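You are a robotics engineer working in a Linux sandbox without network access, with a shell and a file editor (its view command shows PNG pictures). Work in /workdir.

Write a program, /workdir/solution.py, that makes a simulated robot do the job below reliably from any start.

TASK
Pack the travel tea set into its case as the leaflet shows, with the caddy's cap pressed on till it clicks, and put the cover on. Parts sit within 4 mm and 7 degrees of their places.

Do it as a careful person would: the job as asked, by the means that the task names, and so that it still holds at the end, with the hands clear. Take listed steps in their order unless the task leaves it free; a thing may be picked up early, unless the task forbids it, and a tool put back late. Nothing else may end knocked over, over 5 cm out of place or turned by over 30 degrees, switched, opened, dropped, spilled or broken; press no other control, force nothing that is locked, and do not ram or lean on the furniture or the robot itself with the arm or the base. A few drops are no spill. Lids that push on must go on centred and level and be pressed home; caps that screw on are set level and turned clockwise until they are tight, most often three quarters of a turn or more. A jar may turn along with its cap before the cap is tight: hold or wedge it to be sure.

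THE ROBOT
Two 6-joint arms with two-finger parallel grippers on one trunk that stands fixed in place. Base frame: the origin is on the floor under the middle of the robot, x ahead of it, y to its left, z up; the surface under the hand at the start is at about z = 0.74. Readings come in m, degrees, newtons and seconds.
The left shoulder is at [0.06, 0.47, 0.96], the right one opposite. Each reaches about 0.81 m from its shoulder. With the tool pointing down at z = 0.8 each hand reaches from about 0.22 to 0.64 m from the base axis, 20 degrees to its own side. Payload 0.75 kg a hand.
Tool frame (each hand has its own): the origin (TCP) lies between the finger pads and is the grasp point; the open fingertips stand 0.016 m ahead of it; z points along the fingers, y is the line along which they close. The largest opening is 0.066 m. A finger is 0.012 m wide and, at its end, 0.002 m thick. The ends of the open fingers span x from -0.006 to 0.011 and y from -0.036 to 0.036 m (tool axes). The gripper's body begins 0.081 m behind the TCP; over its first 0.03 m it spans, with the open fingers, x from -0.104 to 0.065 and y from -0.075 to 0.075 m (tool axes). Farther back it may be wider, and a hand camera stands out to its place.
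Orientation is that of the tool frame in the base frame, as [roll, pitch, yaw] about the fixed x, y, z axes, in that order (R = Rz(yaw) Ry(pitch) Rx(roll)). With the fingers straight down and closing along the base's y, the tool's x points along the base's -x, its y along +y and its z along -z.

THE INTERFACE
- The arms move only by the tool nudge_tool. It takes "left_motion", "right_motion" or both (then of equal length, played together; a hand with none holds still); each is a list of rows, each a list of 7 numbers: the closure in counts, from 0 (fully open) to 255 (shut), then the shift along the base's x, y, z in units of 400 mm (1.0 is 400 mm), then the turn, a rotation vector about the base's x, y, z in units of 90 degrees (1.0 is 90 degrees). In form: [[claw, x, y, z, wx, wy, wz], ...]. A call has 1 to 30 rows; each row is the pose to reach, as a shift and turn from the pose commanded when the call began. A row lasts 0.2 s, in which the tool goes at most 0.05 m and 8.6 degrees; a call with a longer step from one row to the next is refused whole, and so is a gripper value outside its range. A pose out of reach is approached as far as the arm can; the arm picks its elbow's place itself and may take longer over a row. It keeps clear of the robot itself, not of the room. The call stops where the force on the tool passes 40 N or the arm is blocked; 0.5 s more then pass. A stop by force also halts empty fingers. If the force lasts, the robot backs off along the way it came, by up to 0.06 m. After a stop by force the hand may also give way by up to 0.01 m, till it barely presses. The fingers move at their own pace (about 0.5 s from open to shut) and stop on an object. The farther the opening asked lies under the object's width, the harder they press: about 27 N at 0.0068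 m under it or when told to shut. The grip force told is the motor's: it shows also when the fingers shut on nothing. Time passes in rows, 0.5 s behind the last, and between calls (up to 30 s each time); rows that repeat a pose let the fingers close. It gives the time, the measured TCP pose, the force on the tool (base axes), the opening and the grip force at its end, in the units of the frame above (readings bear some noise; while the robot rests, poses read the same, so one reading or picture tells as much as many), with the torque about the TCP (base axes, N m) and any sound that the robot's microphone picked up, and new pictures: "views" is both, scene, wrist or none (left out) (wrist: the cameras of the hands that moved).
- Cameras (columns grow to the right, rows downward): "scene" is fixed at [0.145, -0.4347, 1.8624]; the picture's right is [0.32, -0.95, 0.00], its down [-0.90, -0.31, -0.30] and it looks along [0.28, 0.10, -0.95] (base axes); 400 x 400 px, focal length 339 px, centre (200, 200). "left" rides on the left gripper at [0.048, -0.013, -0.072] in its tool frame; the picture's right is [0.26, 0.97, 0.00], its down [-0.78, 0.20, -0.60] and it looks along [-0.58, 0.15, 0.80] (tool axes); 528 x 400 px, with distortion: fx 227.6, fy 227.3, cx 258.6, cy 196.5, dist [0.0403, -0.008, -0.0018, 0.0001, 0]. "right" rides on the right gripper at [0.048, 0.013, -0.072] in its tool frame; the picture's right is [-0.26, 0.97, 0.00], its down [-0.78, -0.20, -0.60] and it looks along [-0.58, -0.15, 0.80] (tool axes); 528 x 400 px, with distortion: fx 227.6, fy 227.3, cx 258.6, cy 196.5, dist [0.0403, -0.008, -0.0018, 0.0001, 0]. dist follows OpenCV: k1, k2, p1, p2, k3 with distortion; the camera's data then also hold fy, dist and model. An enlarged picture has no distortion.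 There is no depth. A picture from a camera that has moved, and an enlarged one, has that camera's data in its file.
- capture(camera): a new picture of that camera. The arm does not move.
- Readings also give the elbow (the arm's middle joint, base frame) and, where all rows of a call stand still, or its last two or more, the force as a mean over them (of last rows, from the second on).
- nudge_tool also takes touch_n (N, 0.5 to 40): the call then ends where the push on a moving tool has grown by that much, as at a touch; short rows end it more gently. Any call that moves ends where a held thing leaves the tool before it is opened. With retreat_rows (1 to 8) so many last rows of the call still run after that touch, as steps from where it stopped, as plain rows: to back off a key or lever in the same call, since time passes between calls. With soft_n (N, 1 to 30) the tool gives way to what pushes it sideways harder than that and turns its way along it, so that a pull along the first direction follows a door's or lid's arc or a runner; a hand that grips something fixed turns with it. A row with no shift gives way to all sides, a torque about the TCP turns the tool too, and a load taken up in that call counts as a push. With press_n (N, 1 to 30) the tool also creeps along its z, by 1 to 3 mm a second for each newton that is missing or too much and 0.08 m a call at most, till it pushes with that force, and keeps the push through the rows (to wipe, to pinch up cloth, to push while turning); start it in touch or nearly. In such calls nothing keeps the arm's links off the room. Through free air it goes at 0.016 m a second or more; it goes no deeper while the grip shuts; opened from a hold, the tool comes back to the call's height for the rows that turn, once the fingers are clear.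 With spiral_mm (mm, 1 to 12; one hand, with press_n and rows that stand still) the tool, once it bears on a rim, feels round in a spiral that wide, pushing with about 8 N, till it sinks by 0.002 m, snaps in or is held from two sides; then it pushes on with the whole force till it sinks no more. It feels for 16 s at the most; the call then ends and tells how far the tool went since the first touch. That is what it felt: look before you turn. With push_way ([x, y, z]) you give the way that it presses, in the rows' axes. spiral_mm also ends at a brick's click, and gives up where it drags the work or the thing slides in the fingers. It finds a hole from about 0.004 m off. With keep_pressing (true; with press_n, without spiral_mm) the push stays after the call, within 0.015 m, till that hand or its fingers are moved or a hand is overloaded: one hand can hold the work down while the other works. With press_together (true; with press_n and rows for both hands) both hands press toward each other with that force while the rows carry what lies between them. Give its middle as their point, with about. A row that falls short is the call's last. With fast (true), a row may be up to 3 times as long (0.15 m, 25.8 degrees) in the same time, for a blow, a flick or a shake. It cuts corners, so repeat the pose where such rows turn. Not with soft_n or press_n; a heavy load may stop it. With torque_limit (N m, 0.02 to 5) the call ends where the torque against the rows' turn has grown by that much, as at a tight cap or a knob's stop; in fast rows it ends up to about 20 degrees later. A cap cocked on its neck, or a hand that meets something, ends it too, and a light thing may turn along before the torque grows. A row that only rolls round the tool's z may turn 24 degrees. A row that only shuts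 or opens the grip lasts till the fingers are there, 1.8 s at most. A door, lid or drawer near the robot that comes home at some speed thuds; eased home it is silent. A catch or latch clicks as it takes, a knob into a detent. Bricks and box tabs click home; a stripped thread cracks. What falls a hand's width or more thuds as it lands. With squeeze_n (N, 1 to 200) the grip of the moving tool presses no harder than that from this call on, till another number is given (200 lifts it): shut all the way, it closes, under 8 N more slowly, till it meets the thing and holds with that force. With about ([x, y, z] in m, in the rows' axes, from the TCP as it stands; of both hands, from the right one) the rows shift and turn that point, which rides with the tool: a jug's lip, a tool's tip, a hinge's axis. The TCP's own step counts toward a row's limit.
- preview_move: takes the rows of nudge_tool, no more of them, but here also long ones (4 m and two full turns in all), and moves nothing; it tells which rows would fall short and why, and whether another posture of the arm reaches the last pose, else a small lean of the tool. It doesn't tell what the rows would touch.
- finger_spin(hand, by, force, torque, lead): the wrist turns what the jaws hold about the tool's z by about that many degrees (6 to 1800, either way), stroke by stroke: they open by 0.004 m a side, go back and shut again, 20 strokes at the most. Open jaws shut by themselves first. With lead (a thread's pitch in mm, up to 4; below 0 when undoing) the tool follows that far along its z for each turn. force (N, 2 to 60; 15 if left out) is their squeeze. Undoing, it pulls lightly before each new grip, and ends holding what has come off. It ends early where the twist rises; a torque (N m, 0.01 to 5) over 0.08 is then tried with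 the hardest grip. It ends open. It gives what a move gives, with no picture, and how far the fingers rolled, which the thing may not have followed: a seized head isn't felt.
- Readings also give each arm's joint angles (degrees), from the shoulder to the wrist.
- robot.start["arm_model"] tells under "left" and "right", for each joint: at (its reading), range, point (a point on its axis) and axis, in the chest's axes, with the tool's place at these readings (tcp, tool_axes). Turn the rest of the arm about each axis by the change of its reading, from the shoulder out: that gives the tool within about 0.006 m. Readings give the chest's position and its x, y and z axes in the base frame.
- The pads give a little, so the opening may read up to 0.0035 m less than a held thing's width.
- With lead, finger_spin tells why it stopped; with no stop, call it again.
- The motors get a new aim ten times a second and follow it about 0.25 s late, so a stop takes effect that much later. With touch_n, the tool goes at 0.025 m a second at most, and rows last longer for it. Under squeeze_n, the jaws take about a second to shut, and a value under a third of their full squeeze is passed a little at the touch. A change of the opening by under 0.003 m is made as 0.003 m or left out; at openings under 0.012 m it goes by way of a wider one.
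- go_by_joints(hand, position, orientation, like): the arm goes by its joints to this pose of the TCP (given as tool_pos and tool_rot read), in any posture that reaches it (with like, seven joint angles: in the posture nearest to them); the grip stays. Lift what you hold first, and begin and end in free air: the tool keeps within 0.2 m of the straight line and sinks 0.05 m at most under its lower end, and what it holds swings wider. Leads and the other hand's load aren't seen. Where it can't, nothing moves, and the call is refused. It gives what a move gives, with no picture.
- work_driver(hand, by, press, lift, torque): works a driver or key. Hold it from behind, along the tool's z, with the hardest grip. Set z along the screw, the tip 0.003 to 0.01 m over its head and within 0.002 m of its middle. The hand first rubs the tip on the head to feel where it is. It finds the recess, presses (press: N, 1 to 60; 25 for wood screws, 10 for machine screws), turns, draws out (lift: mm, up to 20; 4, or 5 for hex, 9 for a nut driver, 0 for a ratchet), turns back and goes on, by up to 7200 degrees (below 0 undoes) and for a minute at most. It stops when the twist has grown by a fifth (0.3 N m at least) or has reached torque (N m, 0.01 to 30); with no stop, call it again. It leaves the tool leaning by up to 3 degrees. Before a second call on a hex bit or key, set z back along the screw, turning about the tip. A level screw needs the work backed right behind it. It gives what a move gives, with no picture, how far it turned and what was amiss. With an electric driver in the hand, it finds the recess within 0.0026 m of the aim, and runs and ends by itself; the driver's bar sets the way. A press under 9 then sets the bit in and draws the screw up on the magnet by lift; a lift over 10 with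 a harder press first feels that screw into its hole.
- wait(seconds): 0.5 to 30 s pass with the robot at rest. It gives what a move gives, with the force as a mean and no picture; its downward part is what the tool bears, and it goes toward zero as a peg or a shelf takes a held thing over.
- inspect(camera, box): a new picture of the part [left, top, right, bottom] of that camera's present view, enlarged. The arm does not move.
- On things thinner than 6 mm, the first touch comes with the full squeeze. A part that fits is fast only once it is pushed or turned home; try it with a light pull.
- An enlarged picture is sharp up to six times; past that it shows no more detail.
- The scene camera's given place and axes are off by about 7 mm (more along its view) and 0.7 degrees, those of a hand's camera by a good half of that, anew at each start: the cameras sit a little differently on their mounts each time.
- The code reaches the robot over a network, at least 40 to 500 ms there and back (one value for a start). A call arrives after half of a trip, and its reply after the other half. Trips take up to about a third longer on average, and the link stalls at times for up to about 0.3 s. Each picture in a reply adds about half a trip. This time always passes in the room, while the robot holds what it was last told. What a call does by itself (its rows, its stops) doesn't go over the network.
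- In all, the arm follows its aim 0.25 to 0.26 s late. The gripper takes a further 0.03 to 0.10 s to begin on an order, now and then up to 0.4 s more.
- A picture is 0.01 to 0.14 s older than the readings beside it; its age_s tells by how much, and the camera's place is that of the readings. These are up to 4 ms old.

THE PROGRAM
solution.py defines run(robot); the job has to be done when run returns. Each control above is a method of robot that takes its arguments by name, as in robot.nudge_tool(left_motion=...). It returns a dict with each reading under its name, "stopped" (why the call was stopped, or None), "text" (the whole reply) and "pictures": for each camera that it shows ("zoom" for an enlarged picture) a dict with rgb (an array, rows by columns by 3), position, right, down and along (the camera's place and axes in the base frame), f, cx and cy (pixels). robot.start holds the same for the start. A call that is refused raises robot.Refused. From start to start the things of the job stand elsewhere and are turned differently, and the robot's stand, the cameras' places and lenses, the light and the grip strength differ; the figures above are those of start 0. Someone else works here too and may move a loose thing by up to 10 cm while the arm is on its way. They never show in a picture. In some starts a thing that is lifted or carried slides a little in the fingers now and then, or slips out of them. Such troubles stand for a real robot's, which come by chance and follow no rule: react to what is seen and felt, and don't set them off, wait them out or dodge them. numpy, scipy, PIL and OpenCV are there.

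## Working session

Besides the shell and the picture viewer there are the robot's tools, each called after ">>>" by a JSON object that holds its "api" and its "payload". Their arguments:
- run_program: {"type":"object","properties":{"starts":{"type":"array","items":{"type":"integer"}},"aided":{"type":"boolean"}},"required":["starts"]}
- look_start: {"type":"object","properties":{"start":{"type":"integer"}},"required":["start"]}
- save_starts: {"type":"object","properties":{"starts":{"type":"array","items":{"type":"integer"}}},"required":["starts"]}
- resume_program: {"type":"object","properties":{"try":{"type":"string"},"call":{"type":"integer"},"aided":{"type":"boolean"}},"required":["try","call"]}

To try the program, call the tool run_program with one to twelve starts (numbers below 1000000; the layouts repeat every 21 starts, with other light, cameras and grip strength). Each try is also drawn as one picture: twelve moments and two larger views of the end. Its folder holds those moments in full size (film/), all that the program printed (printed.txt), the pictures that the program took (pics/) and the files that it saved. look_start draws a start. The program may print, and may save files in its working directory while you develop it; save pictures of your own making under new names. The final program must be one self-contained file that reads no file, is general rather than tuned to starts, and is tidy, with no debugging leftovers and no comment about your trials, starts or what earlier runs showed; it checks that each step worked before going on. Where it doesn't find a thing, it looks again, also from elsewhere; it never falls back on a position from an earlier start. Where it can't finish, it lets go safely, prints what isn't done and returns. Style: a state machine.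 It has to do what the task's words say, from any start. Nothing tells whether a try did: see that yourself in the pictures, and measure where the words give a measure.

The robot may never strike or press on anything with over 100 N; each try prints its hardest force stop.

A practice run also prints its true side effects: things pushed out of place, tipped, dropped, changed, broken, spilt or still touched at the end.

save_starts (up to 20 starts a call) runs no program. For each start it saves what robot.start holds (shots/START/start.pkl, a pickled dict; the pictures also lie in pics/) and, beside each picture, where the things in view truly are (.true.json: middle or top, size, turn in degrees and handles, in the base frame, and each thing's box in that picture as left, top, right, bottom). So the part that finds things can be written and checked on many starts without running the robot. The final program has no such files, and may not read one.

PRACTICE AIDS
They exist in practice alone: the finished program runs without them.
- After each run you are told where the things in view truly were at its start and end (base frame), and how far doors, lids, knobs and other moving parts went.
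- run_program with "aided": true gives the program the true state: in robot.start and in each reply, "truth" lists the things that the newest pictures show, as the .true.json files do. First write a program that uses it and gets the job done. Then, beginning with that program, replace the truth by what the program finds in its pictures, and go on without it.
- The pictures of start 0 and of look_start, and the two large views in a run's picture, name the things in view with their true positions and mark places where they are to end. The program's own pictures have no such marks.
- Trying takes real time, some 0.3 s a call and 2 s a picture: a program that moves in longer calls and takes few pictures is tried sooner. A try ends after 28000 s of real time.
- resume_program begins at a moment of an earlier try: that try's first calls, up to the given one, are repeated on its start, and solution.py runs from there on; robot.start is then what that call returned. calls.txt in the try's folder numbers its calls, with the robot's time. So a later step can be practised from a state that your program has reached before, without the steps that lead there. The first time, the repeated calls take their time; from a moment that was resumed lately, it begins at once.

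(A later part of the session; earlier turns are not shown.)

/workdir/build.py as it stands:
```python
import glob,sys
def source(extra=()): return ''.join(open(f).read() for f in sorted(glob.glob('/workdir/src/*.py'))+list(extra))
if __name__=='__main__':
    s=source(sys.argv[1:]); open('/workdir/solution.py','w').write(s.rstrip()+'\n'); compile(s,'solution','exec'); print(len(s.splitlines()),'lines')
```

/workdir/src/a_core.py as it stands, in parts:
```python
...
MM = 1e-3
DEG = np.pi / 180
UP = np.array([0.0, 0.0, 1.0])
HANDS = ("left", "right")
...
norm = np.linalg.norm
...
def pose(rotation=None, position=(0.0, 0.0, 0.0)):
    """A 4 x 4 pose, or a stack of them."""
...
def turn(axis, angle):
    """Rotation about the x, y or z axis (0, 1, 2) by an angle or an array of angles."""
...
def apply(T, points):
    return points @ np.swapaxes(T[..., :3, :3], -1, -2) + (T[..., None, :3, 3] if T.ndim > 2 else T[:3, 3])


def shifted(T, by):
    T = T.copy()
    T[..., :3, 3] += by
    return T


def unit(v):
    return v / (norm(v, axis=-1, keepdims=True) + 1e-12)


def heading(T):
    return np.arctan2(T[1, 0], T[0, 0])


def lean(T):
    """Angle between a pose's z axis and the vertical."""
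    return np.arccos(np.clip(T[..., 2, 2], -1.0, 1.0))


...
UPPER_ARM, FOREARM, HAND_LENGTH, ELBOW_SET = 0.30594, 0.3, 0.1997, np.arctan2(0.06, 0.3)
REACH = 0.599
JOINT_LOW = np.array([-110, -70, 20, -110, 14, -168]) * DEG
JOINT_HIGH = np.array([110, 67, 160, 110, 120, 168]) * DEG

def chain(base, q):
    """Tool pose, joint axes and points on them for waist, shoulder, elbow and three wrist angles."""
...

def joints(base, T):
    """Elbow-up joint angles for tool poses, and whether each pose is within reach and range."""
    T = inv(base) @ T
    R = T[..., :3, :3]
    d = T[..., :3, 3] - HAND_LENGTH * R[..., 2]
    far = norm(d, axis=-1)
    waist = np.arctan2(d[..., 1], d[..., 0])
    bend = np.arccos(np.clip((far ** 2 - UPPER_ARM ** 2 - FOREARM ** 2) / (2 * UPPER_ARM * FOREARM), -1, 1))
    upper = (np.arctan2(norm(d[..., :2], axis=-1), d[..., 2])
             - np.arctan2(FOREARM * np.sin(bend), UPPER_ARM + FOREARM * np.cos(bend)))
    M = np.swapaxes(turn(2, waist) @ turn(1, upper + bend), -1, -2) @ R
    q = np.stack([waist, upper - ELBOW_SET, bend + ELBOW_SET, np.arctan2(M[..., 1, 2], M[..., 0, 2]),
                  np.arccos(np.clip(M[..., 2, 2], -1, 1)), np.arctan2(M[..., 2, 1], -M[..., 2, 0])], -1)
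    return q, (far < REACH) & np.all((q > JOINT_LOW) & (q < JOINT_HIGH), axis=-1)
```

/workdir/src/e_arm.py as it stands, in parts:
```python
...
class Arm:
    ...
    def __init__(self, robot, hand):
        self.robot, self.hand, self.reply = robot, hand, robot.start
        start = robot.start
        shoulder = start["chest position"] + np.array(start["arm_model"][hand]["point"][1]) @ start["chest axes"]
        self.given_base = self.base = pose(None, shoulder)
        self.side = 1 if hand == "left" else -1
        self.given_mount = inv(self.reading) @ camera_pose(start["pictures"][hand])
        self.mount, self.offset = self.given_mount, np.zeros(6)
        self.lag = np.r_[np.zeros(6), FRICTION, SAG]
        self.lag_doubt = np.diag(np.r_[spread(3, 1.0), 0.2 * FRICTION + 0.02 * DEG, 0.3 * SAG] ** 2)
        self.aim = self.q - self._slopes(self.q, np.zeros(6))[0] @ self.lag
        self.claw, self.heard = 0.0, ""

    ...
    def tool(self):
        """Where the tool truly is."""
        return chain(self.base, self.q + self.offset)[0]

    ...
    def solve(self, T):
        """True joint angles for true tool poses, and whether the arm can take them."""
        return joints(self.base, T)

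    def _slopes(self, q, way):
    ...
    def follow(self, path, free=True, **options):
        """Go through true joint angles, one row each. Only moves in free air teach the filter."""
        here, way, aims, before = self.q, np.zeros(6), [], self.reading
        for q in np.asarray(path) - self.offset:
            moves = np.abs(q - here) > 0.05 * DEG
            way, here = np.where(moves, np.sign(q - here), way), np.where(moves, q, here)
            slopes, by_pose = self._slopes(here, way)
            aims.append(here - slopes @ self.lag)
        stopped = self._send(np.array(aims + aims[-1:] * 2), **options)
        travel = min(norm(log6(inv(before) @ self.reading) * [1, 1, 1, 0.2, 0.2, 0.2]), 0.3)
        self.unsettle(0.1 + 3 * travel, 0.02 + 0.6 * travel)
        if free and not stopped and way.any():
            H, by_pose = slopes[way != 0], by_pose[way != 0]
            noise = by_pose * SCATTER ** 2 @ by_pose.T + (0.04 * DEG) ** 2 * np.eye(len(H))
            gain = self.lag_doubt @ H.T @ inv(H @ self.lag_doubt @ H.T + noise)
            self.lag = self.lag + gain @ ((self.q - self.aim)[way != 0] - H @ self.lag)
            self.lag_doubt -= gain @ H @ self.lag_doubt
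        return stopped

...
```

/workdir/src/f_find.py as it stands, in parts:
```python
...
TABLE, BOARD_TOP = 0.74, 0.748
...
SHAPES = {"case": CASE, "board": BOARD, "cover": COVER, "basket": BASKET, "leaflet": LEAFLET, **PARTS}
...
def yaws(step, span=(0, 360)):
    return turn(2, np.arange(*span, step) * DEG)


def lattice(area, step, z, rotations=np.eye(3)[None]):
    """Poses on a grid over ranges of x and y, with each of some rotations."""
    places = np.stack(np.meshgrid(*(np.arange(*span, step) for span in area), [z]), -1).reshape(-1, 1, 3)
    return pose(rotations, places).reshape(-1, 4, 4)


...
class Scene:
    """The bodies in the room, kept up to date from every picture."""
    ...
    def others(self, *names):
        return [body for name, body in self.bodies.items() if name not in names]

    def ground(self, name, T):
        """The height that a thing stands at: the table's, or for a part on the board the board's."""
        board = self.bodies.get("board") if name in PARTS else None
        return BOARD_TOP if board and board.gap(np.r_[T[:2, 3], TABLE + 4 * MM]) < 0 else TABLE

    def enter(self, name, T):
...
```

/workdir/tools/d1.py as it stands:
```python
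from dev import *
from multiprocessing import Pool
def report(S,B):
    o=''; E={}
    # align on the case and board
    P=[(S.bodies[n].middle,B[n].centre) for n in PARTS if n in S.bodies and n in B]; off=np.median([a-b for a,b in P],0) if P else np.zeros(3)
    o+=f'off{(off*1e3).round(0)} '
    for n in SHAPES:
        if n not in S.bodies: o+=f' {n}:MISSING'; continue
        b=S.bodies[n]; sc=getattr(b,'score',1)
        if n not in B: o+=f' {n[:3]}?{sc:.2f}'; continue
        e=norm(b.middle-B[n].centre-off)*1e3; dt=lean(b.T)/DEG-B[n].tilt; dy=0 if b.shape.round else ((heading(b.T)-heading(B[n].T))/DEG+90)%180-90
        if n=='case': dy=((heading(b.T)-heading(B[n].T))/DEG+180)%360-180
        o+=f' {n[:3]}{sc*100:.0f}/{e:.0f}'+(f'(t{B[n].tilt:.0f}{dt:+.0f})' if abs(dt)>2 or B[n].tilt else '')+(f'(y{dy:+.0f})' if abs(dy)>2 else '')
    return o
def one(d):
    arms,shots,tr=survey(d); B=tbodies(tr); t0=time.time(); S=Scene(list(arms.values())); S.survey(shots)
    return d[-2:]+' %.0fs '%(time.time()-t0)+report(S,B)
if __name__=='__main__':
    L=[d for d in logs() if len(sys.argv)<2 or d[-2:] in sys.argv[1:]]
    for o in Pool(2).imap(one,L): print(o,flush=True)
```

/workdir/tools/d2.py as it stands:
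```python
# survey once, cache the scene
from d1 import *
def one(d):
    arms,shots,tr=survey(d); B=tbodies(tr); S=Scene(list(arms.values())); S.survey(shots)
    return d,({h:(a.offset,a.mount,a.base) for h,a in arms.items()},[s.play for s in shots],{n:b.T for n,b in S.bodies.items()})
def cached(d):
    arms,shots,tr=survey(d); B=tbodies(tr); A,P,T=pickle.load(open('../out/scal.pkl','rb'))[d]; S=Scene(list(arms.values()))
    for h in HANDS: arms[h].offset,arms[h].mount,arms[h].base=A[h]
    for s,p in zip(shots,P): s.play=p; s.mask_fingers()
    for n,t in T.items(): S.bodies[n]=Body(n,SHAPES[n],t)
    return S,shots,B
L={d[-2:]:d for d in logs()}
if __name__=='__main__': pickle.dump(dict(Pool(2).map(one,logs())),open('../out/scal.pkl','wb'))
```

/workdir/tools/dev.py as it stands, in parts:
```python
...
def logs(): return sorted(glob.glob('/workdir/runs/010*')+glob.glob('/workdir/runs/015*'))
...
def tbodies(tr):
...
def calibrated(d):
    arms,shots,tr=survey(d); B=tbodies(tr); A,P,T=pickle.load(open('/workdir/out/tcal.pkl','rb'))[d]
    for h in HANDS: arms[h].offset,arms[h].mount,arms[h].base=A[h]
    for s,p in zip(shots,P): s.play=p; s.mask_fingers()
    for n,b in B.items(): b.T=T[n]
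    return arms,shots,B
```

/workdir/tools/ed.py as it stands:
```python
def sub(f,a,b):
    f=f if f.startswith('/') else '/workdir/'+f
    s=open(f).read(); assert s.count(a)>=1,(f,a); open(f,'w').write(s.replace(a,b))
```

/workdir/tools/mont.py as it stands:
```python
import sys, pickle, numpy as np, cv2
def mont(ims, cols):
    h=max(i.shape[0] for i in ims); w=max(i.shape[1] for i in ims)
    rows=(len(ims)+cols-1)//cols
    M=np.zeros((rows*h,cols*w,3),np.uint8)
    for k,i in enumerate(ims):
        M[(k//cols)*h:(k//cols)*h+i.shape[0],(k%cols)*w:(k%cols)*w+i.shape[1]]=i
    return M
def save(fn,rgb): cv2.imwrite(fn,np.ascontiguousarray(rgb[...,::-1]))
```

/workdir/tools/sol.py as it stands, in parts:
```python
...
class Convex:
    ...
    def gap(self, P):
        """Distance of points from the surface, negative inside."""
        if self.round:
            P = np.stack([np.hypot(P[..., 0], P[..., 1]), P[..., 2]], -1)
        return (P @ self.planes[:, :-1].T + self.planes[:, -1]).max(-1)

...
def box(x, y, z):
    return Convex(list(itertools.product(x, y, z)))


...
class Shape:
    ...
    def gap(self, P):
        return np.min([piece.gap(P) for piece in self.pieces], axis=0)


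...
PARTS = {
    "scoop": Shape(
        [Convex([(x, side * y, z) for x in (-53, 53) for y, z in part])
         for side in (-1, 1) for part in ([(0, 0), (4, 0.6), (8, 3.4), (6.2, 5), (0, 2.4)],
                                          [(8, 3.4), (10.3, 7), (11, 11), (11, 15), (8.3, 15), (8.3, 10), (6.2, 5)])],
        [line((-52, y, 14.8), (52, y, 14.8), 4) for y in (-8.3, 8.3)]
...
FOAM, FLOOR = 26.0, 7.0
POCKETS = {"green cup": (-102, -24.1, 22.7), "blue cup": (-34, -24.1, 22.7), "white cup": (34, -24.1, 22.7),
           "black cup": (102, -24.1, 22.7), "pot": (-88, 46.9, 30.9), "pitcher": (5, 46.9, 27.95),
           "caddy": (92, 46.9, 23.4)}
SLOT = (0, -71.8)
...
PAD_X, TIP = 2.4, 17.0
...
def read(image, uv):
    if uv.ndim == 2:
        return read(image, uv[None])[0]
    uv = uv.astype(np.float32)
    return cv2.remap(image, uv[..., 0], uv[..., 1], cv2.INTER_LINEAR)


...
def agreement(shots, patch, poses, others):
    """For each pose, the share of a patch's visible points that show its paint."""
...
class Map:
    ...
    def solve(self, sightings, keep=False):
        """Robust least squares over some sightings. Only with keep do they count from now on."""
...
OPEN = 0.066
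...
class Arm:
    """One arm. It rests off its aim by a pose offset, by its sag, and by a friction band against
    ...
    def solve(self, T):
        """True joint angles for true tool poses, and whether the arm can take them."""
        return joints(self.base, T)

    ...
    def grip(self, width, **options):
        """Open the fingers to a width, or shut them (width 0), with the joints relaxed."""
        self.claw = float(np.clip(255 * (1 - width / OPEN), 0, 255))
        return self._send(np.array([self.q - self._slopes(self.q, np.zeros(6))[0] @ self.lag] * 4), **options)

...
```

```bash
cd /workdir/tools; export OMP_NUM_THREADS=1 OPENBLAS_NUM_THREADS=1
cat > ../src/g_plan.py <<'E'
# ---------------------------------------------------------------- planning grips and ways

# Height of the grip on the thing, how far the fingertips reach past it, width there, opening to go in.
HOLDS = {name: np.array(values) * MM for name, values in {
    "scoop": (12.5, 4.5, 22, 42), "pot": (33, 9, 59.5, 66), "pitcher": (45, 11, 52.5, 66), "caddy": (41, 10, 45, 62),
    "cap": (10, 6, 46, 62), "infuser": (33.5, 4.5, 54, 66), "lid": (21, 4.5, 14, 34), "cover": (112.5, 10, 16, 44),
    **{name: (29, 7, 46.3, 63) for name in PARTS if "cup" in name}}.items()}
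TRANSIT, BACK_OFF, LET_GO = 0.828, 0.075, 0.012


def grips(name):
    """The tool poses, in a thing's frame, that hold it across its y axis."""
    height, depth = HOLDS[name][:2]
    sides = (0,) if SHAPES[name].round else (0, -8, 8, -16, 16, -24, 24)
    R = np.array([turn(0, side * DEG) @ turn(1, np.pi - tilt * DEG)
                  for side in sides for tilt in (0, 9, 18, 26, 33, 40, 46, 52, 58, -9, -18, -26, -33, -40)])
    return pose(R, height * UP - R @ [PAD_X * MM, 0, TIP * MM - depth])


def equivalents(name, T):
    """The poses in which a thing looks the same as at T."""
    downhill = np.arctan2(T[2, 1], T[2, 0]) if lean(T) > 6 * DEG else -heading(T)
    return T @ pose(turn(2, downhill) @ yaws(15) if SHAPES[name].round else yaws(180))


def skin(x, y, z, step):
    """Points on the faces of a box."""
    axes = [np.linspace(*span, int(np.ceil((span[1] - span[0]) / step)) + 1) for span in (x, y, z)]
    return [p for p in itertools.product(*axes) if any(v in span for v, span in zip(p, (x, y, z)))]


HAND = np.array(skin((-22, 22), (-76, 76), (-100, -73), 19) + skin((22, 66), (-28, 28), (-110, -72), 19)
                + skin((-114, -22), (-28, 28), (-136, -88), 20) + skin((-35, 35), (-30, 30), (-230, -100), 35)) * MM


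def hand_cloud(width):
    """Points on the hand at an opening, each with the room that it needs."""
    z = np.array([TIP, 12, 7, 0, -8, -18, -32, -47, -60])
    half, outer = np.interp(-z, [-TIP, 47], [5.1, 27]), np.interp(-z, [-TIP, 21, 47], [2.5, 17.5, 26])
    points = [np.c_[PAD_X + s * half, side * (width / MM / 2 + y), z] * MM
              for side in (-1, 1) for s in (-1, 0, 1) for y in ((TIP - z) * 0.09, outer)]
    return np.r_[np.c_[np.concatenate(points), np.tile(1 + (TIP - z) / 20, len(points)) * MM],
                 np.c_[HAND, np.full(len(HAND), 6 * MM)]]


def clearance(poses, cloud, bodies, floor=TABLE, most=0.02):
    """For each tool pose, the least room that a cloud has to spare, up to a limit."""
    P = apply(np.float32(poses), np.float32(cloud[:, :3]))
    room = np.minimum(P[..., 2] - floor, most + cloud[:, 3])
    for body in bodies:
        corners = apply(body.T, body.shape.corners)
        low, high = corners.min(0) - most - 6 * MM, corners.max(0) + most + 6 * MM
        near = np.nonzero((P[..., 2] < high[2]) & (P[..., 1] < high[1]) & (P[..., 1] > low[1])
                          & (P[..., 0] < high[0]) & (P[..., 0] > low[0]))
        room[near] = np.minimum(room[near], body.gap(P[near]))
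    return (room - cloud[:, 3]).min(-1)


def backed(T, by):
    return shifted(T, -by * T[..., :3, 2])


def raised(T, cloud):
    """Tool poses lifted, where need be, till a cloud clears everything that stands on the table."""
    lowest = apply(T, cloud[:, :3])[..., 2].min(-1)
    return shifted(T, np.maximum(TRANSIT - lowest, 0)[..., None] * UP)


def strain(arm, T):
    """How awkward tool poses are for an arm (infinite where it cannot take them)."""
    q, possible = arm.solve(T)
    roll, pitch, spin = np.abs(np.moveaxis(q[..., 3:] / DEG, -1, 0))
    cost = ((np.maximum(42 - q[..., 2] / DEG, 0) / 12) ** 2 + (np.maximum(26 - pitch, 0) / 8) ** 2
            + (roll / 70) ** 4 + (spin / 150) ** 4)
    return np.where(possible, cost, np.inf)


def stances(arm, name, poses, bodies, opening):
    """For each grip, the best tool pose on a thing at any of some equivalent poses, and its cost."""
    tools = poses[:, None] @ grips(name)
    lift = max(TRANSIT - apply(poses[0], SHAPES[name].points)[:, 2].min(), 0.02) * UP
    cost = (strain(arm, tools) + 0.3 * strain(arm, shifted(tools, lift)) + 0.3 * strain(arm, backed(tools, BACK_OFF))
            + ((np.pi - lean(tools)) / (32 * DEG)) ** 2 + (tools[..., 2, 1] / 0.2) ** 2)
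    cloud, tried = hand_cloud(opening), np.zeros(cost.shape, bool)
    for _ in range(len(poses)):
        best = cost.argmin(0), np.arange(cost.shape[1])
        fresh = tuple(index[~tried[best] & np.isfinite(cost[best])] for index in best)
        if not len(fresh[0]):
            break
        T = tools[fresh]
        room = clearance(T, cloud, bodies)
        way = np.stack([backed(T, by) for by in (0.025, 0.05, BACK_OFF)] + [shifted(T, share * lift) for share in (0.4, 1)])
        spare = np.minimum(clearance(way, cloud, bodies).min(0), clearance(T, cloud[cloud[:, 2] < -0.03], bodies))
        cost[fresh] += np.where(np.minimum(room, spare) > -0.3 * MM, 2 * (1 - spare / 0.02) ** 4 + np.exp(-room / MM), np.inf)
        tried[fresh] = True
    best = cost.argmin(0), np.arange(cost.shape[1])
    return cost[best], tools[best]


class Leg:
    """One arm's way to take a thing from one pose to another with one grip."""

    def __init__(self, arm, name, source, target, goal):
        costs = source[0] + target[0]
        k = costs.argmin()
        self.arm, self.cost, self.grip, self.goal = arm, costs[k], grips(name)[k], goal
        self.take, self.leave = source[1][k], target[1][k]


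def free_spots(scene, name):
    """Poses on flat, open ground between the arms where a part could be set down."""
    shape, bodies = SHAPES[name], scene.others(name, "board")
    spots = lattice(((0.31, 0.6), (-0.3, 0.3)), 0.015, TABLE, yaws(360 if shape.round else 30, (0, 180)))
    foot = apply(spots, shape.patches[-1][0] * [1, 1, 0])
    on_board = np.array([scene.bodies["board"].gap(foot + 4 * MM * UP) < 0]) if "board" in scene.bodies else foot[None, ..., 0] < 0
    spots[on_board[0].all(1), 2, 3] = BOARD_TOP
    room = np.min([body.gap(foot + 0.018 * UP).min(1) for body in bodies], axis=0)
    spots, room = (v[(on_board[0].all(1) | ~on_board[0].any(1)) & (room > 0.012) & (foot[..., 0].min(1) > 0.275)] for v in (spots, room))
    far = np.hypot(spots[:, 0, 3] - 0.06, np.abs(spots[:, 1, 3]) + 0.47)
    return spots, np.maximum(far - 0.55, 0) / 0.04 + np.maximum(0.05 - room, 0) / 0.02


def plan(scene, arms, name, goal):
    """The next leg toward a goal pose: straight there, or to a free spot from where it goes better."""
    bodies, (_, _, width, opening) = scene.others(name), HOLDS[name]

    def table(T, opening):
        return {arm: stances(arm, name, equivalents(name, T), bodies, opening) for arm in arms}

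    def best(sources, targets, T):
        return min((Leg(arm, name, sources[arm], targets[arm], T) for arm in arms), key=lambda leg: leg.cost)

    sources, targets = table(scene.bodies[name].T, opening), table(goal, min(width + LET_GO, OPEN))
    choice = best(sources, targets, None)
    if name in PARTS:
        least, (spots, costs) = choice.cost - 3.0, free_spots(scene, name)
        for count in range(30):
            if not len(spots) or least < costs.min() + 0.5 or (count > 5 and least < 12):
                break
            spot, cost = spots[costs.argmin()], costs.min()
            apart = (norm(spots[:, :2, 3] - spot[:2, 3], axis=1) > 0.04) | (np.abs(spots[:, :3, 0] @ spot[:3, 0]) < 0.95)
            spots, costs, there = spots[apart], costs[apart], table(spot, opening)
            leg = best(sources, there, spot)
            total = leg.cost + best(there, targets, None).cost + 0.3 * cost
            if total < least:
                least, choice = total, leg
    return choice if np.isfinite(choice.cost) else None


def route(arm, goal, cloud, bodies):
    """Joint angles for a way to a tool pose: direct where that is clear, else higher and nearer the shoulder."""
    start, best = arm.tool, (-np.inf, None)
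    for rise, pull in ((0, 0), (0.03, 0), (0.03, 0.04), (0.07, 0.06), (0.1, 0.12), (0.12, 0.18)):
        vias = [shifted(T, rise * UP - pull * unit((T - arm.base)[:3, 3] * [1, 1, 0])) for T in (start, goal) if rise]
        q, possible = arm.solve(np.array([start] + vias + [goal]))
        if not possible[1:].all():
            continue
        marks = np.r_[0, np.cumsum(np.abs(np.diff(q, axis=0) / [1, 1, 1.5, 2, 2, 2]).max(1) + 1e-6)]
        count = int(marks[-1] / (3.5 * DEG)) + 3
        at = marks[-1] * (0.5 - 0.5 * np.cos(np.pi * np.arange(count + 1) / count))
        path = np.stack([np.interp(at, marks, angles) for angles in q.T], 1)
        tools, _, points = chain(arm.base, path)
        room = clearance(tools, cloud, bodies, TRANSIT - 0.025, 0.03)
        forearm = points[:, 2:3] + np.linspace(0, 1, 7)[:, None] * (points[:, 3:4] - points[:, 2:3])
        room = np.min([room] + [body.gap(forearm).min(1) - 0.035 for body in bodies if body.name == "leaflet"], axis=0)
        needed = np.min([room[k] - 2 * MM + 0.2 * norm(tools[:, :3, 3] - tools[k, :3, 3], axis=1) for k in (0, -1)], axis=0)
        best = max(best, ((room - np.minimum(needed, 0.015)).min(), path[1:]), key=lambda entry: entry[0])
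        if best[0] >= 0:
            break
    return best[1]


# Where each thing belongs: on what, at which place in that, and how far it has to go in.
SEATS = {"scoop": ("case", (*SLOT, FOAM - 7), 7),
         **{name: ("case", (x, y, FLOOR), FOAM - FLOOR) for name, (x, y, _) in POCKETS.items()},
         "cap": ("caddy", (0, 0, 55), 8), "infuser": ("pot", (0, 0, 18), 28), "lid": ("infuser", (0, 0, 31), 6),
         "cover": ("case", (0, 0, FLOOR), 20)}


E
python d2.py; cat > p1.py <<'E'
from d2 import *
def scenes():
    out={}
    for k,d in L.items(): S,shots,B=cached(d); out[int(k)%21]=(S,[shots[0].arm,shots[-1].arm])
    for i in range(21):
        if i in out: continue
        st=pickle.load(open(f'../shots/{i}/start.pkl','rb'))
        class R: start=st
        arms=[Arm(R,h) for h in HANDS]; S=Scene(arms); tr=[]
        import json
        for f in sorted(glob.glob(f'../shots/{i}/**/*scene*.true.json',recursive=True)):
            j=json.load(open(f)); tr+=j if isinstance(j,list) else j.get('things',j)
        S.bodies=tbodies(tr); out[i]=(S,arms)
    return out
def one(a):
    i,(S,arms)=a; o=f'{i:2d} '; t0=time.time()
    for n,(par,at,ent) in SEATS.items():
        if n not in S.bodies or par not in S.bodies: o+=f' {n[:3]}?'; continue
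        goal=S.bodies[par].T@pose(None,np.array(at)*MM); o+=f' {n[:3]}:'
        for _ in range(3):
            g=plan(S,arms,n,goal)
            if g is None: o+='NONE'; break
            o+=f'{g.arm.hand[0].upper()}{(np.pi-lean(g.take))/DEG:.0f}/{(np.pi-lean(g.leave))/DEG:.0f}'+(f'[{g.cost:.0f}]' if g.cost>6 else '')
            if g.goal is None: break
            S.bodies[n].T=g.goal
        S.bodies[n].T=goal
    return o+' %.0fs'%(time.time()-t0)
if __name__=='__main__':
    A=scenes()
    for v in A.values():
        for a in v[1]: a.robot=None; a.reply=None
    for o in Pool(2).imap(one,[e for e in sorted(A.items()) if len(sys.argv)<2 or str(e[0]) in sys.argv[1:]]): print(o,flush=True)
E
python p1.py
```

```text
 0  sco:R0/0 gre:R0/0 blu:R18/18 whi:R0/0 bla:R0/0 pot:NONE pit:L33/33R0/0 cad:R18/18 cap:R18/18 inf:R0/0 lid:R33/33 cov:R0/0 4s
 1  sco:L26/26R0/0 gre:L26/26 blu:L18/18R0/0 whi:R29/33 bla:L0/0R0/0 pot:L46/46 pit:L0/0R0/0 cad:L18/18R0/0 cap:L0/0R0/0 inf:R33/33 lid:L40/40 cov:R0/0 6s
 2  sco:R0/0 gre:R0/0 blu:R18/18 whi:R0/0 bla:R0/0 pot:R33/33 pit:NONE cad:R18/18 cap:R9/9 inf:L26/26R0/0 lid:R33/33 cov:R0/0 4s
 3  sco:L0/0R0/0 gre:R18/18 blu:L0/0R0/0 whi:R11/9 bla:L0/0R0/0 pot:L40/40R26/26 pit:L18/18R9/9 cad:L40/40R9/9 cap:L9/9R9/9 inf:R33/33 lid:L0/0R18/18 cov:R9/9 6s
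 4  sco:L9/9R0/0 gre:R26/26 blu:L9/9R0/0 whi:R0/0 bla:L0/0R0/0 pot:L9/9R18/18 pit:L0/0R9/9 cad:L18/18R0/0 cap:L0/0R0/0 inf:L18/18R18/18 lid:L0/0R18/18 cov:R0/0 6s
 5  sco:L0/0R0/0 gre:R26/26 blu:L0/0R0/0 whi:R38/26 bla:L0/0R0/0 pot:L26/26 pit:L26/26R0/0 cad:L18/18R9/9 cap:L9/9R9/9 inf:L26/26 lid:L26/26 cov:R0/0 6s
 6  sco:L0/0R0/0 gre:L26/26 blu:L0/0R0/0 whi:R26/26 bla:L0/0R0/0 pot:L46/46 pit:L0/0R9/9 cad:L26/26R0/0 cap:L0/0R0/0 inf:R40/40 lid:L0/0R18/18 cov:R0/0 7s
 7  sco:NONE gre:L0/0R18/18 blu:L40/40 whi:L26/26 bla:L18/18 pot:L0/0R18/18 pit:L18/18R9/9 cad:L33/33 cap:L26/26 inf:L18/18R9/9 lid:L0/0R9/9 cov:R0/0 7s
 8  sco:L0/0R0/0 gre:L26/26 blu:L0/0R0/0 whi:R18/18 bla:L0/0R0/0 pot:L9/9R18/18 pit:L26/26R0/0 cad:L33/33R0/0 cap:L0/0R0/0 inf:L18/18R18/18 lid:L0/0R18/18 cov:R0/0 6s
 9  sco:L0/0R0/0 gre:R26/26 blu:L0/0R0/0 whi:R26/26 bla:L0/0R0/0 pot:L9/9R0/0 pit:L26/26R0/0 cad:L33/33 cap:L33/33 inf:L0/0R0/0 lid:L0/0R0/0 cov:R0/0 6s
10  sco:L9/9R0/0 gre:R9/9 blu:L0/0R0/0 whi:R1/0 bla:R18/18 pot:L26/26R0/0 pit:L23/33R0/0 cad:R18/18 cap:R33/33 inf:L46/46R0/0 lid:L0/0R9/9 cov:R0/0 5s
11  sco:L0/0R0/0 gre:R26/26 blu:L9/9R0/0 whi:R8/9 bla:L0/0R0/0 pot:L26/26R18/18 pit:L11/26R9/9 cad:L26/26R0/0 cap:L0/0R0/0 inf:R33/33 lid:L0/0R18/18 cov:R0/0 6s
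12  sco:L16/16R0/0 gre:R18/18 blu:L0/0R0/0 whi:R30/33 bla:L0/0R0/0 pot:L33/33R9/9 pit:L0/0R0/0 cad:L18/18R0/0 cap:L0/0R0/0 inf:R40/40 lid:L0/0R9/9 cov:R0/0 7s
13  sco:L0/0R0/0 gre:R33/33 blu:L0/0R0/0 whi:R26/26 bla:L0/0R0/0 pot:L18/18R0/0 pit:L9/9R0/0 cad:L9/9R0/0 cap:L0/0R0/0 inf:L33/33R0/0 lid:L0/0R0/0 cov:R0/0 6s
14  sco:NONE gre:R18/18 blu:L0/0R9/9 whi:L24/40 bla:L33/33 pot:L22/40R9/9 pit:L9/9R9/9 cad:L26/26R9/9 cap:L0/0R0/0 inf:R33/33 lid:L0/0R9/9 cov:R0/0 7s
15  sco:L9/9R0/0 gre:R26/26 blu:L0/0R0/0 whi:R9/9 bla:L0/0R0/0 pot:L18/18R18/18 pit:L0/0R0/0 cad:L26/26R0/0 cap:L9/9R0/0 inf:R33/33 lid:L33/33 cov:R0/0 6s
16  sco:NONE gre:R0/0 blu:L0/0R0/0 whi:R0/0 bla:R26/26 pot:NONE pit:L18/18R0/0 cad:R33/33 cap:L9/9R0/0 inf:R18/18 lid:L0/0R0/0 cov:R0/0 7s
17  sco:L9/9R0/0 gre:R26/26 blu:L9/9R0/0 whi:R0/0 bla:L9/9R0/0 pot:L0/0R9/9 pit:L9/9R0/0 cad:L33/33R0/0 cap:L0/0R0/0 inf:R33/33 lid:L0/0R9/9 cov:R0/0 5s
18  sco:L26/26R0/0 gre:R9/9 blu:L0/0R0/0 whi:R18/18 bla:L0/0R0/0 pot:L40/40 pit:L9/9R0/0 cad:L33/33R0/0 cap:L0/0R0/0 inf:R40/40 lid:L40/40 cov:R0/0 5s
19  sco:L12/12R0/0 gre:R18/18 blu:L9/9R0/0 whi:R0/0 bla:L0/0R0/0 pot:L26/26R0/0 pit:L0/0R0/0 cad:L40/40R0/0 cap:L0/0R0/0 inf:R33/33 lid:L0/0R0/0 cov:R0/0 6s
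20  sco:L18/18R0/0 gre:R26/26 blu:L9/9R0/0 whi:R0/0 bla:L0/0R0/0 pot:L40/40 pit:L0/0R9/9 cad:L26/26R0/0 cap:L0/0R0/0 inf:L40/40 lid:L40/40 cov:R0/0 5s
```

```bash
cd /workdir/tools; export OMP_NUM_THREADS=1 OPENBLAS_NUM_THREADS=1; cat > p2.py <<'E'
from p1 import *
A=scenes()
for a in sys.argv[1:]:
    i,name=a.split(':'); S,arms=A[int(i)]
    for n,(par,at,ent) in SEATS.items():
        goal=S.bodies[par].T@pose(None,np.array(at)*MM)
        if n==name: break
        S.bodies[n].T=goal
    b=S.bodies[name]; print(a,'at',(b.T[:3,3]*1e3).round(),'yaw %.0f lean %.0f'%(heading(b.T)/DEG,lean(b.T)/DEG),'goal',(goal[:3,3]*1e3).round(),'%.0f'%(heading(goal)/DEG),' near:',[(o.name,(o.T[:2,3]*1e3).round()) for o in S.others(name,'board') if o.gap(b.middle)<.13])
    for lab,T,op in (('src',b.T,HOLDS[name][3]),('dst',goal,min(HOLDS[name][2]+LET_GO,OPEN))):
        for arm in arms:
            c,_=stances(arm,name,equivalents(name,T),S.others(name),op); tools=equivalents(name,T)[:,None]@grips(name); ok=np.isfinite(strain(arm,tools))
            if not ok.any(): continue
            t=tools[ok]; cl=hand_cloud(op); R={o.name:clearance(t,cl,[o],0) for o in S.others(name)}; R['table']=clearance(t,cl,[]); m=np.min(list(R.values()),0); j=m.argmax()
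            print('  ',lab,arm.hand,'best %.1f'%c.min(),'reachable',ok.sum(),'min tilt %.0f'%((np.pi-lean(t)).min()/DEG),'room %.1f'%(m[j]*1e3),'tilt %.0f'%((np.pi-lean(t[j]))/DEG),{k:round(float(v[j])*1e3,1) for k,v in R.items() if v[j]<.006},'lift',np.isfinite(strain(arm,shifted(t[j],.085*UP))))
E
python p2.py 0:pot 2:pitcher 16:pot 16:scoop 7:scoop 14:scoop
```

```text
0:pot at [683.  58. 740.] yaw 4 lean 0 goal [ 550. -296.  747.] -106  near: [('basket', array([505., 294.])), ('pitcher', array([588.,  96.]))]
   dst right best 0.0 reachable 233 min tilt 0 room 4.0 tilt 0 {'case': 4.0} lift True
2:pitcher at [659. -20. 740.] yaw 2 lean 0 goal [ 530. -362.  747.] -87  near: [('basket', array([505., 294.])), ('caddy', array([ 585., -129.])), ('infuser', array([592.,  63.]))]
   dst right best 0.0 reachable 266 min tilt 0 room 14.0 tilt 0 {} lift True
16:pot at [664.  69. 741.] yaw -1 lean 0 goal [ 544. -200.  747.] -99  near: [('basket', array([500., 397.])), ('leaflet', array([ 747., -263.])), ('pitcher', array([614., 175.])), ('caddy', array([584., -25.]))]
   src left best inf reachable 5 min tilt 46 room -0.6 tilt 46 {'pitcher': -0.6} lift True
   dst right best 0.0 reachable 202 min tilt 0 room 4.0 tilt 0 {'case': 4.0, 'green cup': 5.8} lift True
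16:scoop at [ 412. -268.  759.] yaw -99 lean 0 goal [ 412. -268.  759.] -99  near: [('case', array([ 483., -280.])), ('white cup', array([ 454., -309.])), ('green cup', array([ 476., -175.])), ('black cup', array([ 443., -377.])), ('blue cup', array([ 465., -242.]))]
   src right best 1.1 reachable 165 min tilt 0 room -0.0 tilt 0 {'case': -0.0, 'white cup': 3.4, 'blue cup': 3.4} lift True
   dst right best 1.0 reachable 165 min tilt 0 room -0.0 tilt 0 {'case': -0.0, 'white cup': 6.0, 'blue cup': 6.0} lift True
7:scoop at [341. 321. 748.] yaw -90 lean 0 goal [486. -33. 759.] 171  near: [('basket', array([500., 595.])), ('black cup', array([393., 296.])), ('lid', array([497., 339.])), ('blue cup', array([422., 365.]))]
   src left best 1.2 reachable 160 min tilt 0 room 5.3 tilt 33 {'board': 5.4, 'black cup': 5.3} lift True
   dst left best inf reachable 49 min tilt 20 room -1.8 tilt 26 {'case': -1.8} lift True
   dst right best inf reachable 78 min tilt 8 room -0.7 tilt 9 {'case': -0.7} lift False
14:scoop at [333. 197. 748.] yaw 92 lean 0 goal [443. -83. 759.] -168  near: [('basket', array([502., 491.])), ('blue cup', array([413., 241.])), ('black cup', array([425., 164.]))]
   src left best 0.0 reachable 153 min tilt 0 room 7.2 tilt 0 {} lift True
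   src right best 3.0 reachable 12 min tilt 40 room 1.7 tilt 53 {'board': 1.7} lift True
   dst left best inf reachable 11 min tilt 25 room -7.2 tilt 25 {'case': -7.2} lift True
   dst right best 1.0 reachable 99 min tilt 0 room -0.0 tilt 0 {'case': -0.0} lift True
```

```bash
cd /workdir/tools; export OMP_NUM_THREADS=1 OPENBLAS_NUM_THREADS=1; python - <<'E'
from p1 import *
st=pickle.load(open('../shots/0/start.pkl','rb')); print(st['arm_model']['left']['range'],st['arm_model']['left']['at'])
A=scenes()
for i,(S,arms) in sorted(A.items()):
    o=[]
    for n in PARTS:
        if n in S.bodies:
            p=S.bodies[n].T[:3,3]; d=min(norm(p[:2]-a.base[:2,3]) for a in arms)
            if d>.68: o.append(f'{n} {d:.3f}')
    print(i,o,end='; ')
E
grep -l preview ../runs/*/calls.txt | head
```

```text
[[-175.0, 175.0], [-104.0, 70.0], [0.0, 0.0], [2.0, 178.0], [-175.0, 175.0], [-105.0, 126.0], [-175.0, 175.0]] [55.89, 35.35, 0.0, 51.55, 0.06, 94.53, 55.53]
0 ['pot 0.751']; 1 ['pot 0.699']; 2 ['pot 0.683', 'pitcher 0.749']; 3 ['pot 0.709', 'caddy 0.710']; 4 []; 5 []; 6 ['pot 0.708']; 7 []; 8 ['caddy 0.683']; 9 []; 10 ['infuser 0.727']; 11 []; 12 ['pot 0.695']; 13 ['infuser 0.702']; 14 []; 15 []; 16 ['pot 0.725', 'caddy 0.691']; 17 ['caddy 0.690']; 18 ['caddy 0.685']; 19 ['caddy 0.711']; 20 []; 
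```

```bash
cd /workdir/tools; export OMP_NUM_THREADS=1 OPENBLAS_NUM_THREADS=1; cat > v8.py <<'E'
# table's extent
from dev import *
for d in logs()[:16:2]:
    arms,shots,B=calibrated(d); o=[]
    for y in (-.4,-.2,-.05,.1,.3):
        xs=np.arange(.2,.33,.002); P=pose(None,np.c_[xs,0*xs+y,0*xs+.74]); a=agreement(shots,spots([(0,-8,0),(0,0,0),(0,8,0)],'table'),P,()); o.append(xs[np.argmax(a>.5)])
    print(d[-2:],np.round(o,3)*1000)
E
python v8.py; python - <<'E'
from p1 import *
A=scenes(); S,arms=A[14]; sp,c=free_spots(S,'scoop'); print(len(sp)); 
for k in np.argsort(c)[:12]: print((sp[k,:3,3]*1e3).round(),round(heading(sp[k])/DEG),c[k].round(1),[stances(a,'scoop',equivalents('scoop',sp[k]),S.others('scoop'),.042)[0].min().round(1) for a in arms])
print({n:(b.T[:2,3]*1e3).round() for n,b in S.bodies.items()})
E
```

```text
21 [252. 252. 252. 252. 254.]
23 [252. 252. 252. 250. 252.]
25 [254. 252. 254. 252. 252.]
27 [256. 252. 254. 250. 252.]
29 [254. 252. 252. 252. 252.]
31 [254. 252. 252. 250. 200.]
33 [254. 252. 252. 252. 252.]
37 [254. 252. 254. 252. 200.]
73
[355. -15. 740.] 0 1.7 [np.float64(1.5), np.float64(1.0)]
[340. -15. 740.] 0 1.8 [np.float64(1.5), np.float64(1.0)]
[370. -15. 740.] 0 2.1 [np.float64(1.6), np.float64(1.0)]
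[340. -30. 740.] 0 2.4 [np.float64(0.0), np.float64(0.0)]
[385. -15. 740.] 0 2.5 [np.float64(1.9), np.float64(0.8)]
[340.  75. 748.] 90 2.7 [np.float64(0.0), np.float64(0.2)]
[400. -15. 740.] 0 2.8 [np.float64(2.0), np.float64(0.8)]
[340.  90. 748.] 90 3.1 [np.float64(0.0), np.float64(0.4)]
[355.  75. 748.] 90 3.2 [np.float64(0.1), np.float64(0.7)]
[325.  75. 748.] 90 3.2 [np.float64(0.0), np.float64(0.1)]
[355.  75. 748.] 60 3.3 [np.float64(0.1), np.float64(0.3)]
[340. 105. 748.] 90 3.3 [np.float64(0.0), np.float64(0.4)]
{'case': array([ 459., -153.]), 'board': array([455., 151.]), 'cover': array([ 515., -524.]), 'basket': array([502., 491.]), 'leaflet': array([ 752., -156.]), 'cap': array([496., 151.]), 'lid': array([493., 244.]), 'pitcher': array([599., 257.]), 'scoop': array([333., 197.]), 'green cup': array([418.,  56.]), 'pot': array([620., 165.]), 'blue cup': array([413., 241.]), 'black cup': array([425., 164.]), 'caddy': array([578.,  62.]), 'infuser': array([499.,  59.]), 'white cup': array([286.,  44.])}
```

```bash
cd /workdir/tools; export OMP_NUM_THREADS=1 OPENBLAS_NUM_THREADS=1; python - <<'E'
from ed import sub
f='src/a_core.py'
sub(f,'JOINT_HIGH = np.array([110, 67,','JOINT_HIGH = np.array([110, 69.5,')
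sub(f,'REACH = 0.599','REACH = 0.6')
sub(f,'''def joints(base, T):
    """Elbow-up joint angles for tool poses, and whether each pose is within reach and range."""''','''def joints(base, T):
    """Elbow-up joint angles for tool poses, and whether each pose is within reach."""''')
sub(f,'return q, (far < REACH) & np.all((q > JOINT_LOW) & (q < JOINT_HIGH), axis=-1)','return q, far < REACH')
f='src/e_arm.py'
sub(f,'''        return joints(self.base, T)
''','''        q, near = joints(self.base, T)
        return q, near & np.all((q - self.offset > JOINT_LOW) & (q - self.offset < JOINT_HIGH), axis=-1)

    def drawn_in(self, T):
        """Tool poses drawn toward the shoulder as far as they lie out of easy reach."""
        wrist = T[..., :3, 3] - HAND_LENGTH * T[..., :3, 2] - self.base[:3, 3]
        excess = norm(wrist[..., :2], axis=-1) - np.sqrt(np.maximum((REACH - 4 * MM) ** 2 - wrist[..., 2] ** 2, 0))
        return shifted(T, -np.maximum(excess, 0)[..., None] * unit(wrist * [1, 1, 0]))
''')
sub(f,'self.mount, self.offset = self.given_mount, np.zeros(6)','self.mount, self.offset, self.play = self.given_mount, np.zeros(6), np.zeros(6)')
sub(f,'chain(self.base, self.q + self.offset)[0]','chain(self.base, self.q + self.offset + self.play)[0]')
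sub(f,'for q in np.asarray(path) - self.offset:','for q in np.asarray(path) - self.offset - self.play:')
f='src/g_plan.py'
s=open('../'+f).read(); a=s.index('def grips('); b=s.index('def skin(')
s=s[:a]+'''@functools.cache
def grips(name):
    """Tool poses, in a thing's frame, that hold it across its y axis, and what each costs.
    The dear ones hold it high up and by the very fingertips, which reaches farther."""
    shape, (height, depth) = SHAPES[name], HOLDS[name][:2]
    table = [(tilt, side, height, depth, (side / 16) ** 2) for side in ((0,) if shape.round else (0, -8, 8, -16, 16, -24, 24))
             for tilt in (0, 9, 18, 26, 33, 40, 46, 52, -9, -18, -26, -33, -40)]
    if shape.round:
        top = max(height, min(shape.height - 5 * MM, height + 9 * MM))
        table += [(tilt, 0, top, reach * MM, 6 - reach) for tilt in (44, 48, 51, 54, 57) for reach in (4, 1, -2)]
    tilt, side, height, depth, cost = np.array(table).T
    R = turn(0, side * DEG) @ turn(1, np.pi - tilt * DEG)
    return pose(R, height[:, None] * UP - PAD_X * MM * R[..., 0] - (TIP * MM - depth)[:, None] * R[..., 2]), cost


def equivalents(name, T, arm):
    """The poses in which a thing looks the same as at T."""
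    if not SHAPES[name].round:
        return T @ pose(yaws(180))
    x, y, _ = T[2, :3] if lean(T) > 30 * DEG else (T - arm.base)[:3, 3] * [1, 1, 0] @ T[:3, :3]
    return T @ pose(turn(2, np.arctan2(y, x)) @ yaws(10))


'''+s[b:]
open('../'+f,'w').write(s)
sub(f,'tools = poses[:, None] @ grips(name)\n','tools = poses[:, None] @ grips(name)[0]\n')
sub(f,'def stances(arm, name, poses, bodies, opening):\n    """For each grip, the best tool pose on a thing at any of some equivalent poses, and its cost."""\n','def stances(arm, name, T, bodies, opening):\n    """For each grip, the best tool pose on a thing that is at a pose, and its cost."""\n    poses = equivalents(name, T, arm)\n')
sub(f,'''    cost = (strain(arm, tools) + 0.3 * strain(arm, shifted(tools, lift)) + 0.3 * strain(arm, backed(tools, BACK_OFF))
            + ((np.pi - lean(tools)) / (32 * DEG)) ** 2 + (tools[..., 2, 1] / 0.2) ** 2)
''','''    away = arm.drawn_in(np.stack([shifted(tools, lift), backed(tools, BACK_OFF)]))
    cost = (strain(arm, tools) + 0.3 * strain(arm, away).sum(0) + 0.5 * grips(name)[1]
            + ((np.pi - lean(tools)) / (32 * DEG)) ** 2 + (tools[..., 2, 1] / 0.25) ** 2)
''')
sub(f,'''        spare = np.minimum(clearance(way, cloud, bodies)''','''        spare = np.minimum(clearance(arm.drawn_in(way), cloud, bodies)''')
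sub(f,'grips(name)[k], goal','grips(name)[0][k], goal')
sub(f,'stances(arm, name, equivalents(name, T), bodies, opening)','stances(arm, name, T, bodies, opening)')
sub(f,'''    on_board = np.array([scene.bodies["board"].gap(foot + 4 * MM * UP) < 0]) if "board" in scene.bodies else foot[None, ..., 0] < 0
    spots[on_board[0].all(1), 2, 3] = BOARD_TOP
    room = np.min([body.gap(foot + 0.018 * UP).min(1) for body in bodies], axis=0)
    spots, room = (v[(on_board[0].all(1) | ~on_board[0].any(1)) & (room > 0.012) & (foot[..., 0].min(1) > 0.275)] for v in (spots, room))
''','''    on_board = scene.on_board(foot)
    spots[on_board.all(1), 2, 3] = BOARD_TOP
    room = np.min([body.gap(foot + 0.012 * UP).min(1) for body in bodies], axis=0)
    fit = (on_board.all(1) | ~on_board.any(1)) & (room > 0.012) & (foot[..., 0].min(1) > 0.275)
    spots, room = spots[fit], room[fit]
''')
sub(f,'shape.patches[-1][0] * [1, 1, 0]','shape.patches[-1][0] * [1, 1, 0]')
f='src/f_find.py'
sub(f,'''    def ground(self, name, T):
        """The height that a thing stands at: the table's, or for a part on the board the board's."""
        board = self.bodies.get("board") if name in PARTS else None
        return BOARD_TOP if board and board.gap(np.r_[T[:2, 3], TABLE + 4 * MM]) < 0 else TABLE
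''','''    def on_board(self, points):
        points = points * [1, 1, 0] + (TABLE + 4 * MM) * UP
        return self.bodies["board"].gap(points) < 0 if "board" in self.bodies else np.zeros(points.shape[:-1], bool)

    def ground(self, name, T):
        """The height that a thing stands at: the table's, or for a part on the board the board's."""
        return BOARD_TOP if name in PARTS and self.on_board(T[:3, 3]) else TABLE
''')
sub('tools/p1.py',"goal=S.bodies[par].T@pose(None,np.array(at)*MM); o+=","goal=S.bodies[par].T@pose(None,np.array(at)*MM+(.002*UP if n=='scoop' else 0)); o+=")
E
python p1.py 0 2 7 14 16; python - <<'E'
from p1 import *
A=scenes(); S,arms=A[14]; goal=S.bodies['case'].T@pose(None,np.array(SEATS['scoop'][1])*MM)
sp,c=free_spots(S,'scoop')
for a in arms: print(stances(a,'scoop',S.bodies['scoop'].T,S.others('scoop'),.042)[0][:26],stances(a,'scoop',goal,S.others('scoop'),.034)[0][:26],stances(a,'scoop',sp[c.argmin()],S.others('scoop'),.042)[0][:26])
E
```

```text
 0  sco:R0/0 gre:R0/0 blu:R18/18 whi:R0/0 bla:R0/0 pot:NONE pit:L26/26R0/0 cad:R18/18 cap:R18/18 inf:R0/0 lid:R33/33 cov:R0/0 7s
 2  sco:R0/0 gre:R0/0 blu:R18/18 whi:R0/0 bla:R0/0 pot:R26/26 pit:R51/51[9] cad:R18/18 cap:R9/9 inf:L26/26R0/0 lid:R33/33 cov:R0/0 6s
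 7  sco:L26/26 gre:L0/0R18/18 blu:L40/40 whi:L26/26 bla:L9/9 pot:L0/0R9/9 pit:L46/46 cad:L26/26 cap:L26/26 inf:L18/18R9/9 lid:L0/0R9/9 cov:R0/0 6s
14  sco:L0/0R9/9 gre:R18/18 blu:L0/0R9/9 whi:L24/40 bla:L33/33 pot:L18/33R9/9 pit:L9/9R9/9 cad:L26/26R9/9 cap:L0/0R0/0 inf:R26/26 lid:L0/0R9/9 cov:R0/0 9s
16  sco:NONE gre:R0/0 blu:L0/0R0/0 whi:R0/0 bla:R18/18 pot:L46/46[7]R0/0 pit:L18/18R0/0 cad:R33/33 cap:L9/9R0/0 inf:R18/18 lid:L0/0R0/0 cov:R0/0 9s
[0.01 0.11 0.55 1.55 2.84 3.38 3.91 4.77 0.09 0.33 0.68 1.09 1.9  0.56 0.79 1.38 2.09 3.89 4.44 4.97 6.4  0.63 0.9  1.3  1.7  3.13] [inf inf inf inf inf inf inf inf inf inf inf inf inf inf inf inf inf inf inf inf inf inf inf inf inf inf] [ inf  inf  inf  inf  inf  inf  inf  inf  inf  inf  inf  inf  inf 2.47  inf  inf  inf  inf  inf  inf  inf 1.92 2.3   inf  inf  inf]
[ inf  inf  inf  inf  inf  inf 2.33 3.83  inf  inf  inf  inf  inf  inf  inf  inf  inf  inf 2.38 3.   5.76  inf  inf  inf  inf  inf] [ 1. inf inf inf inf inf inf inf inf inf inf inf inf inf inf inf inf inf inf inf inf inf inf inf inf inf] [ inf  inf  inf  inf  inf  inf  inf  inf  inf  inf  inf  inf  inf 1.72 2.19 3.03  inf  inf  inf  inf  inf 1.96 2.22  inf  inf  inf]
```

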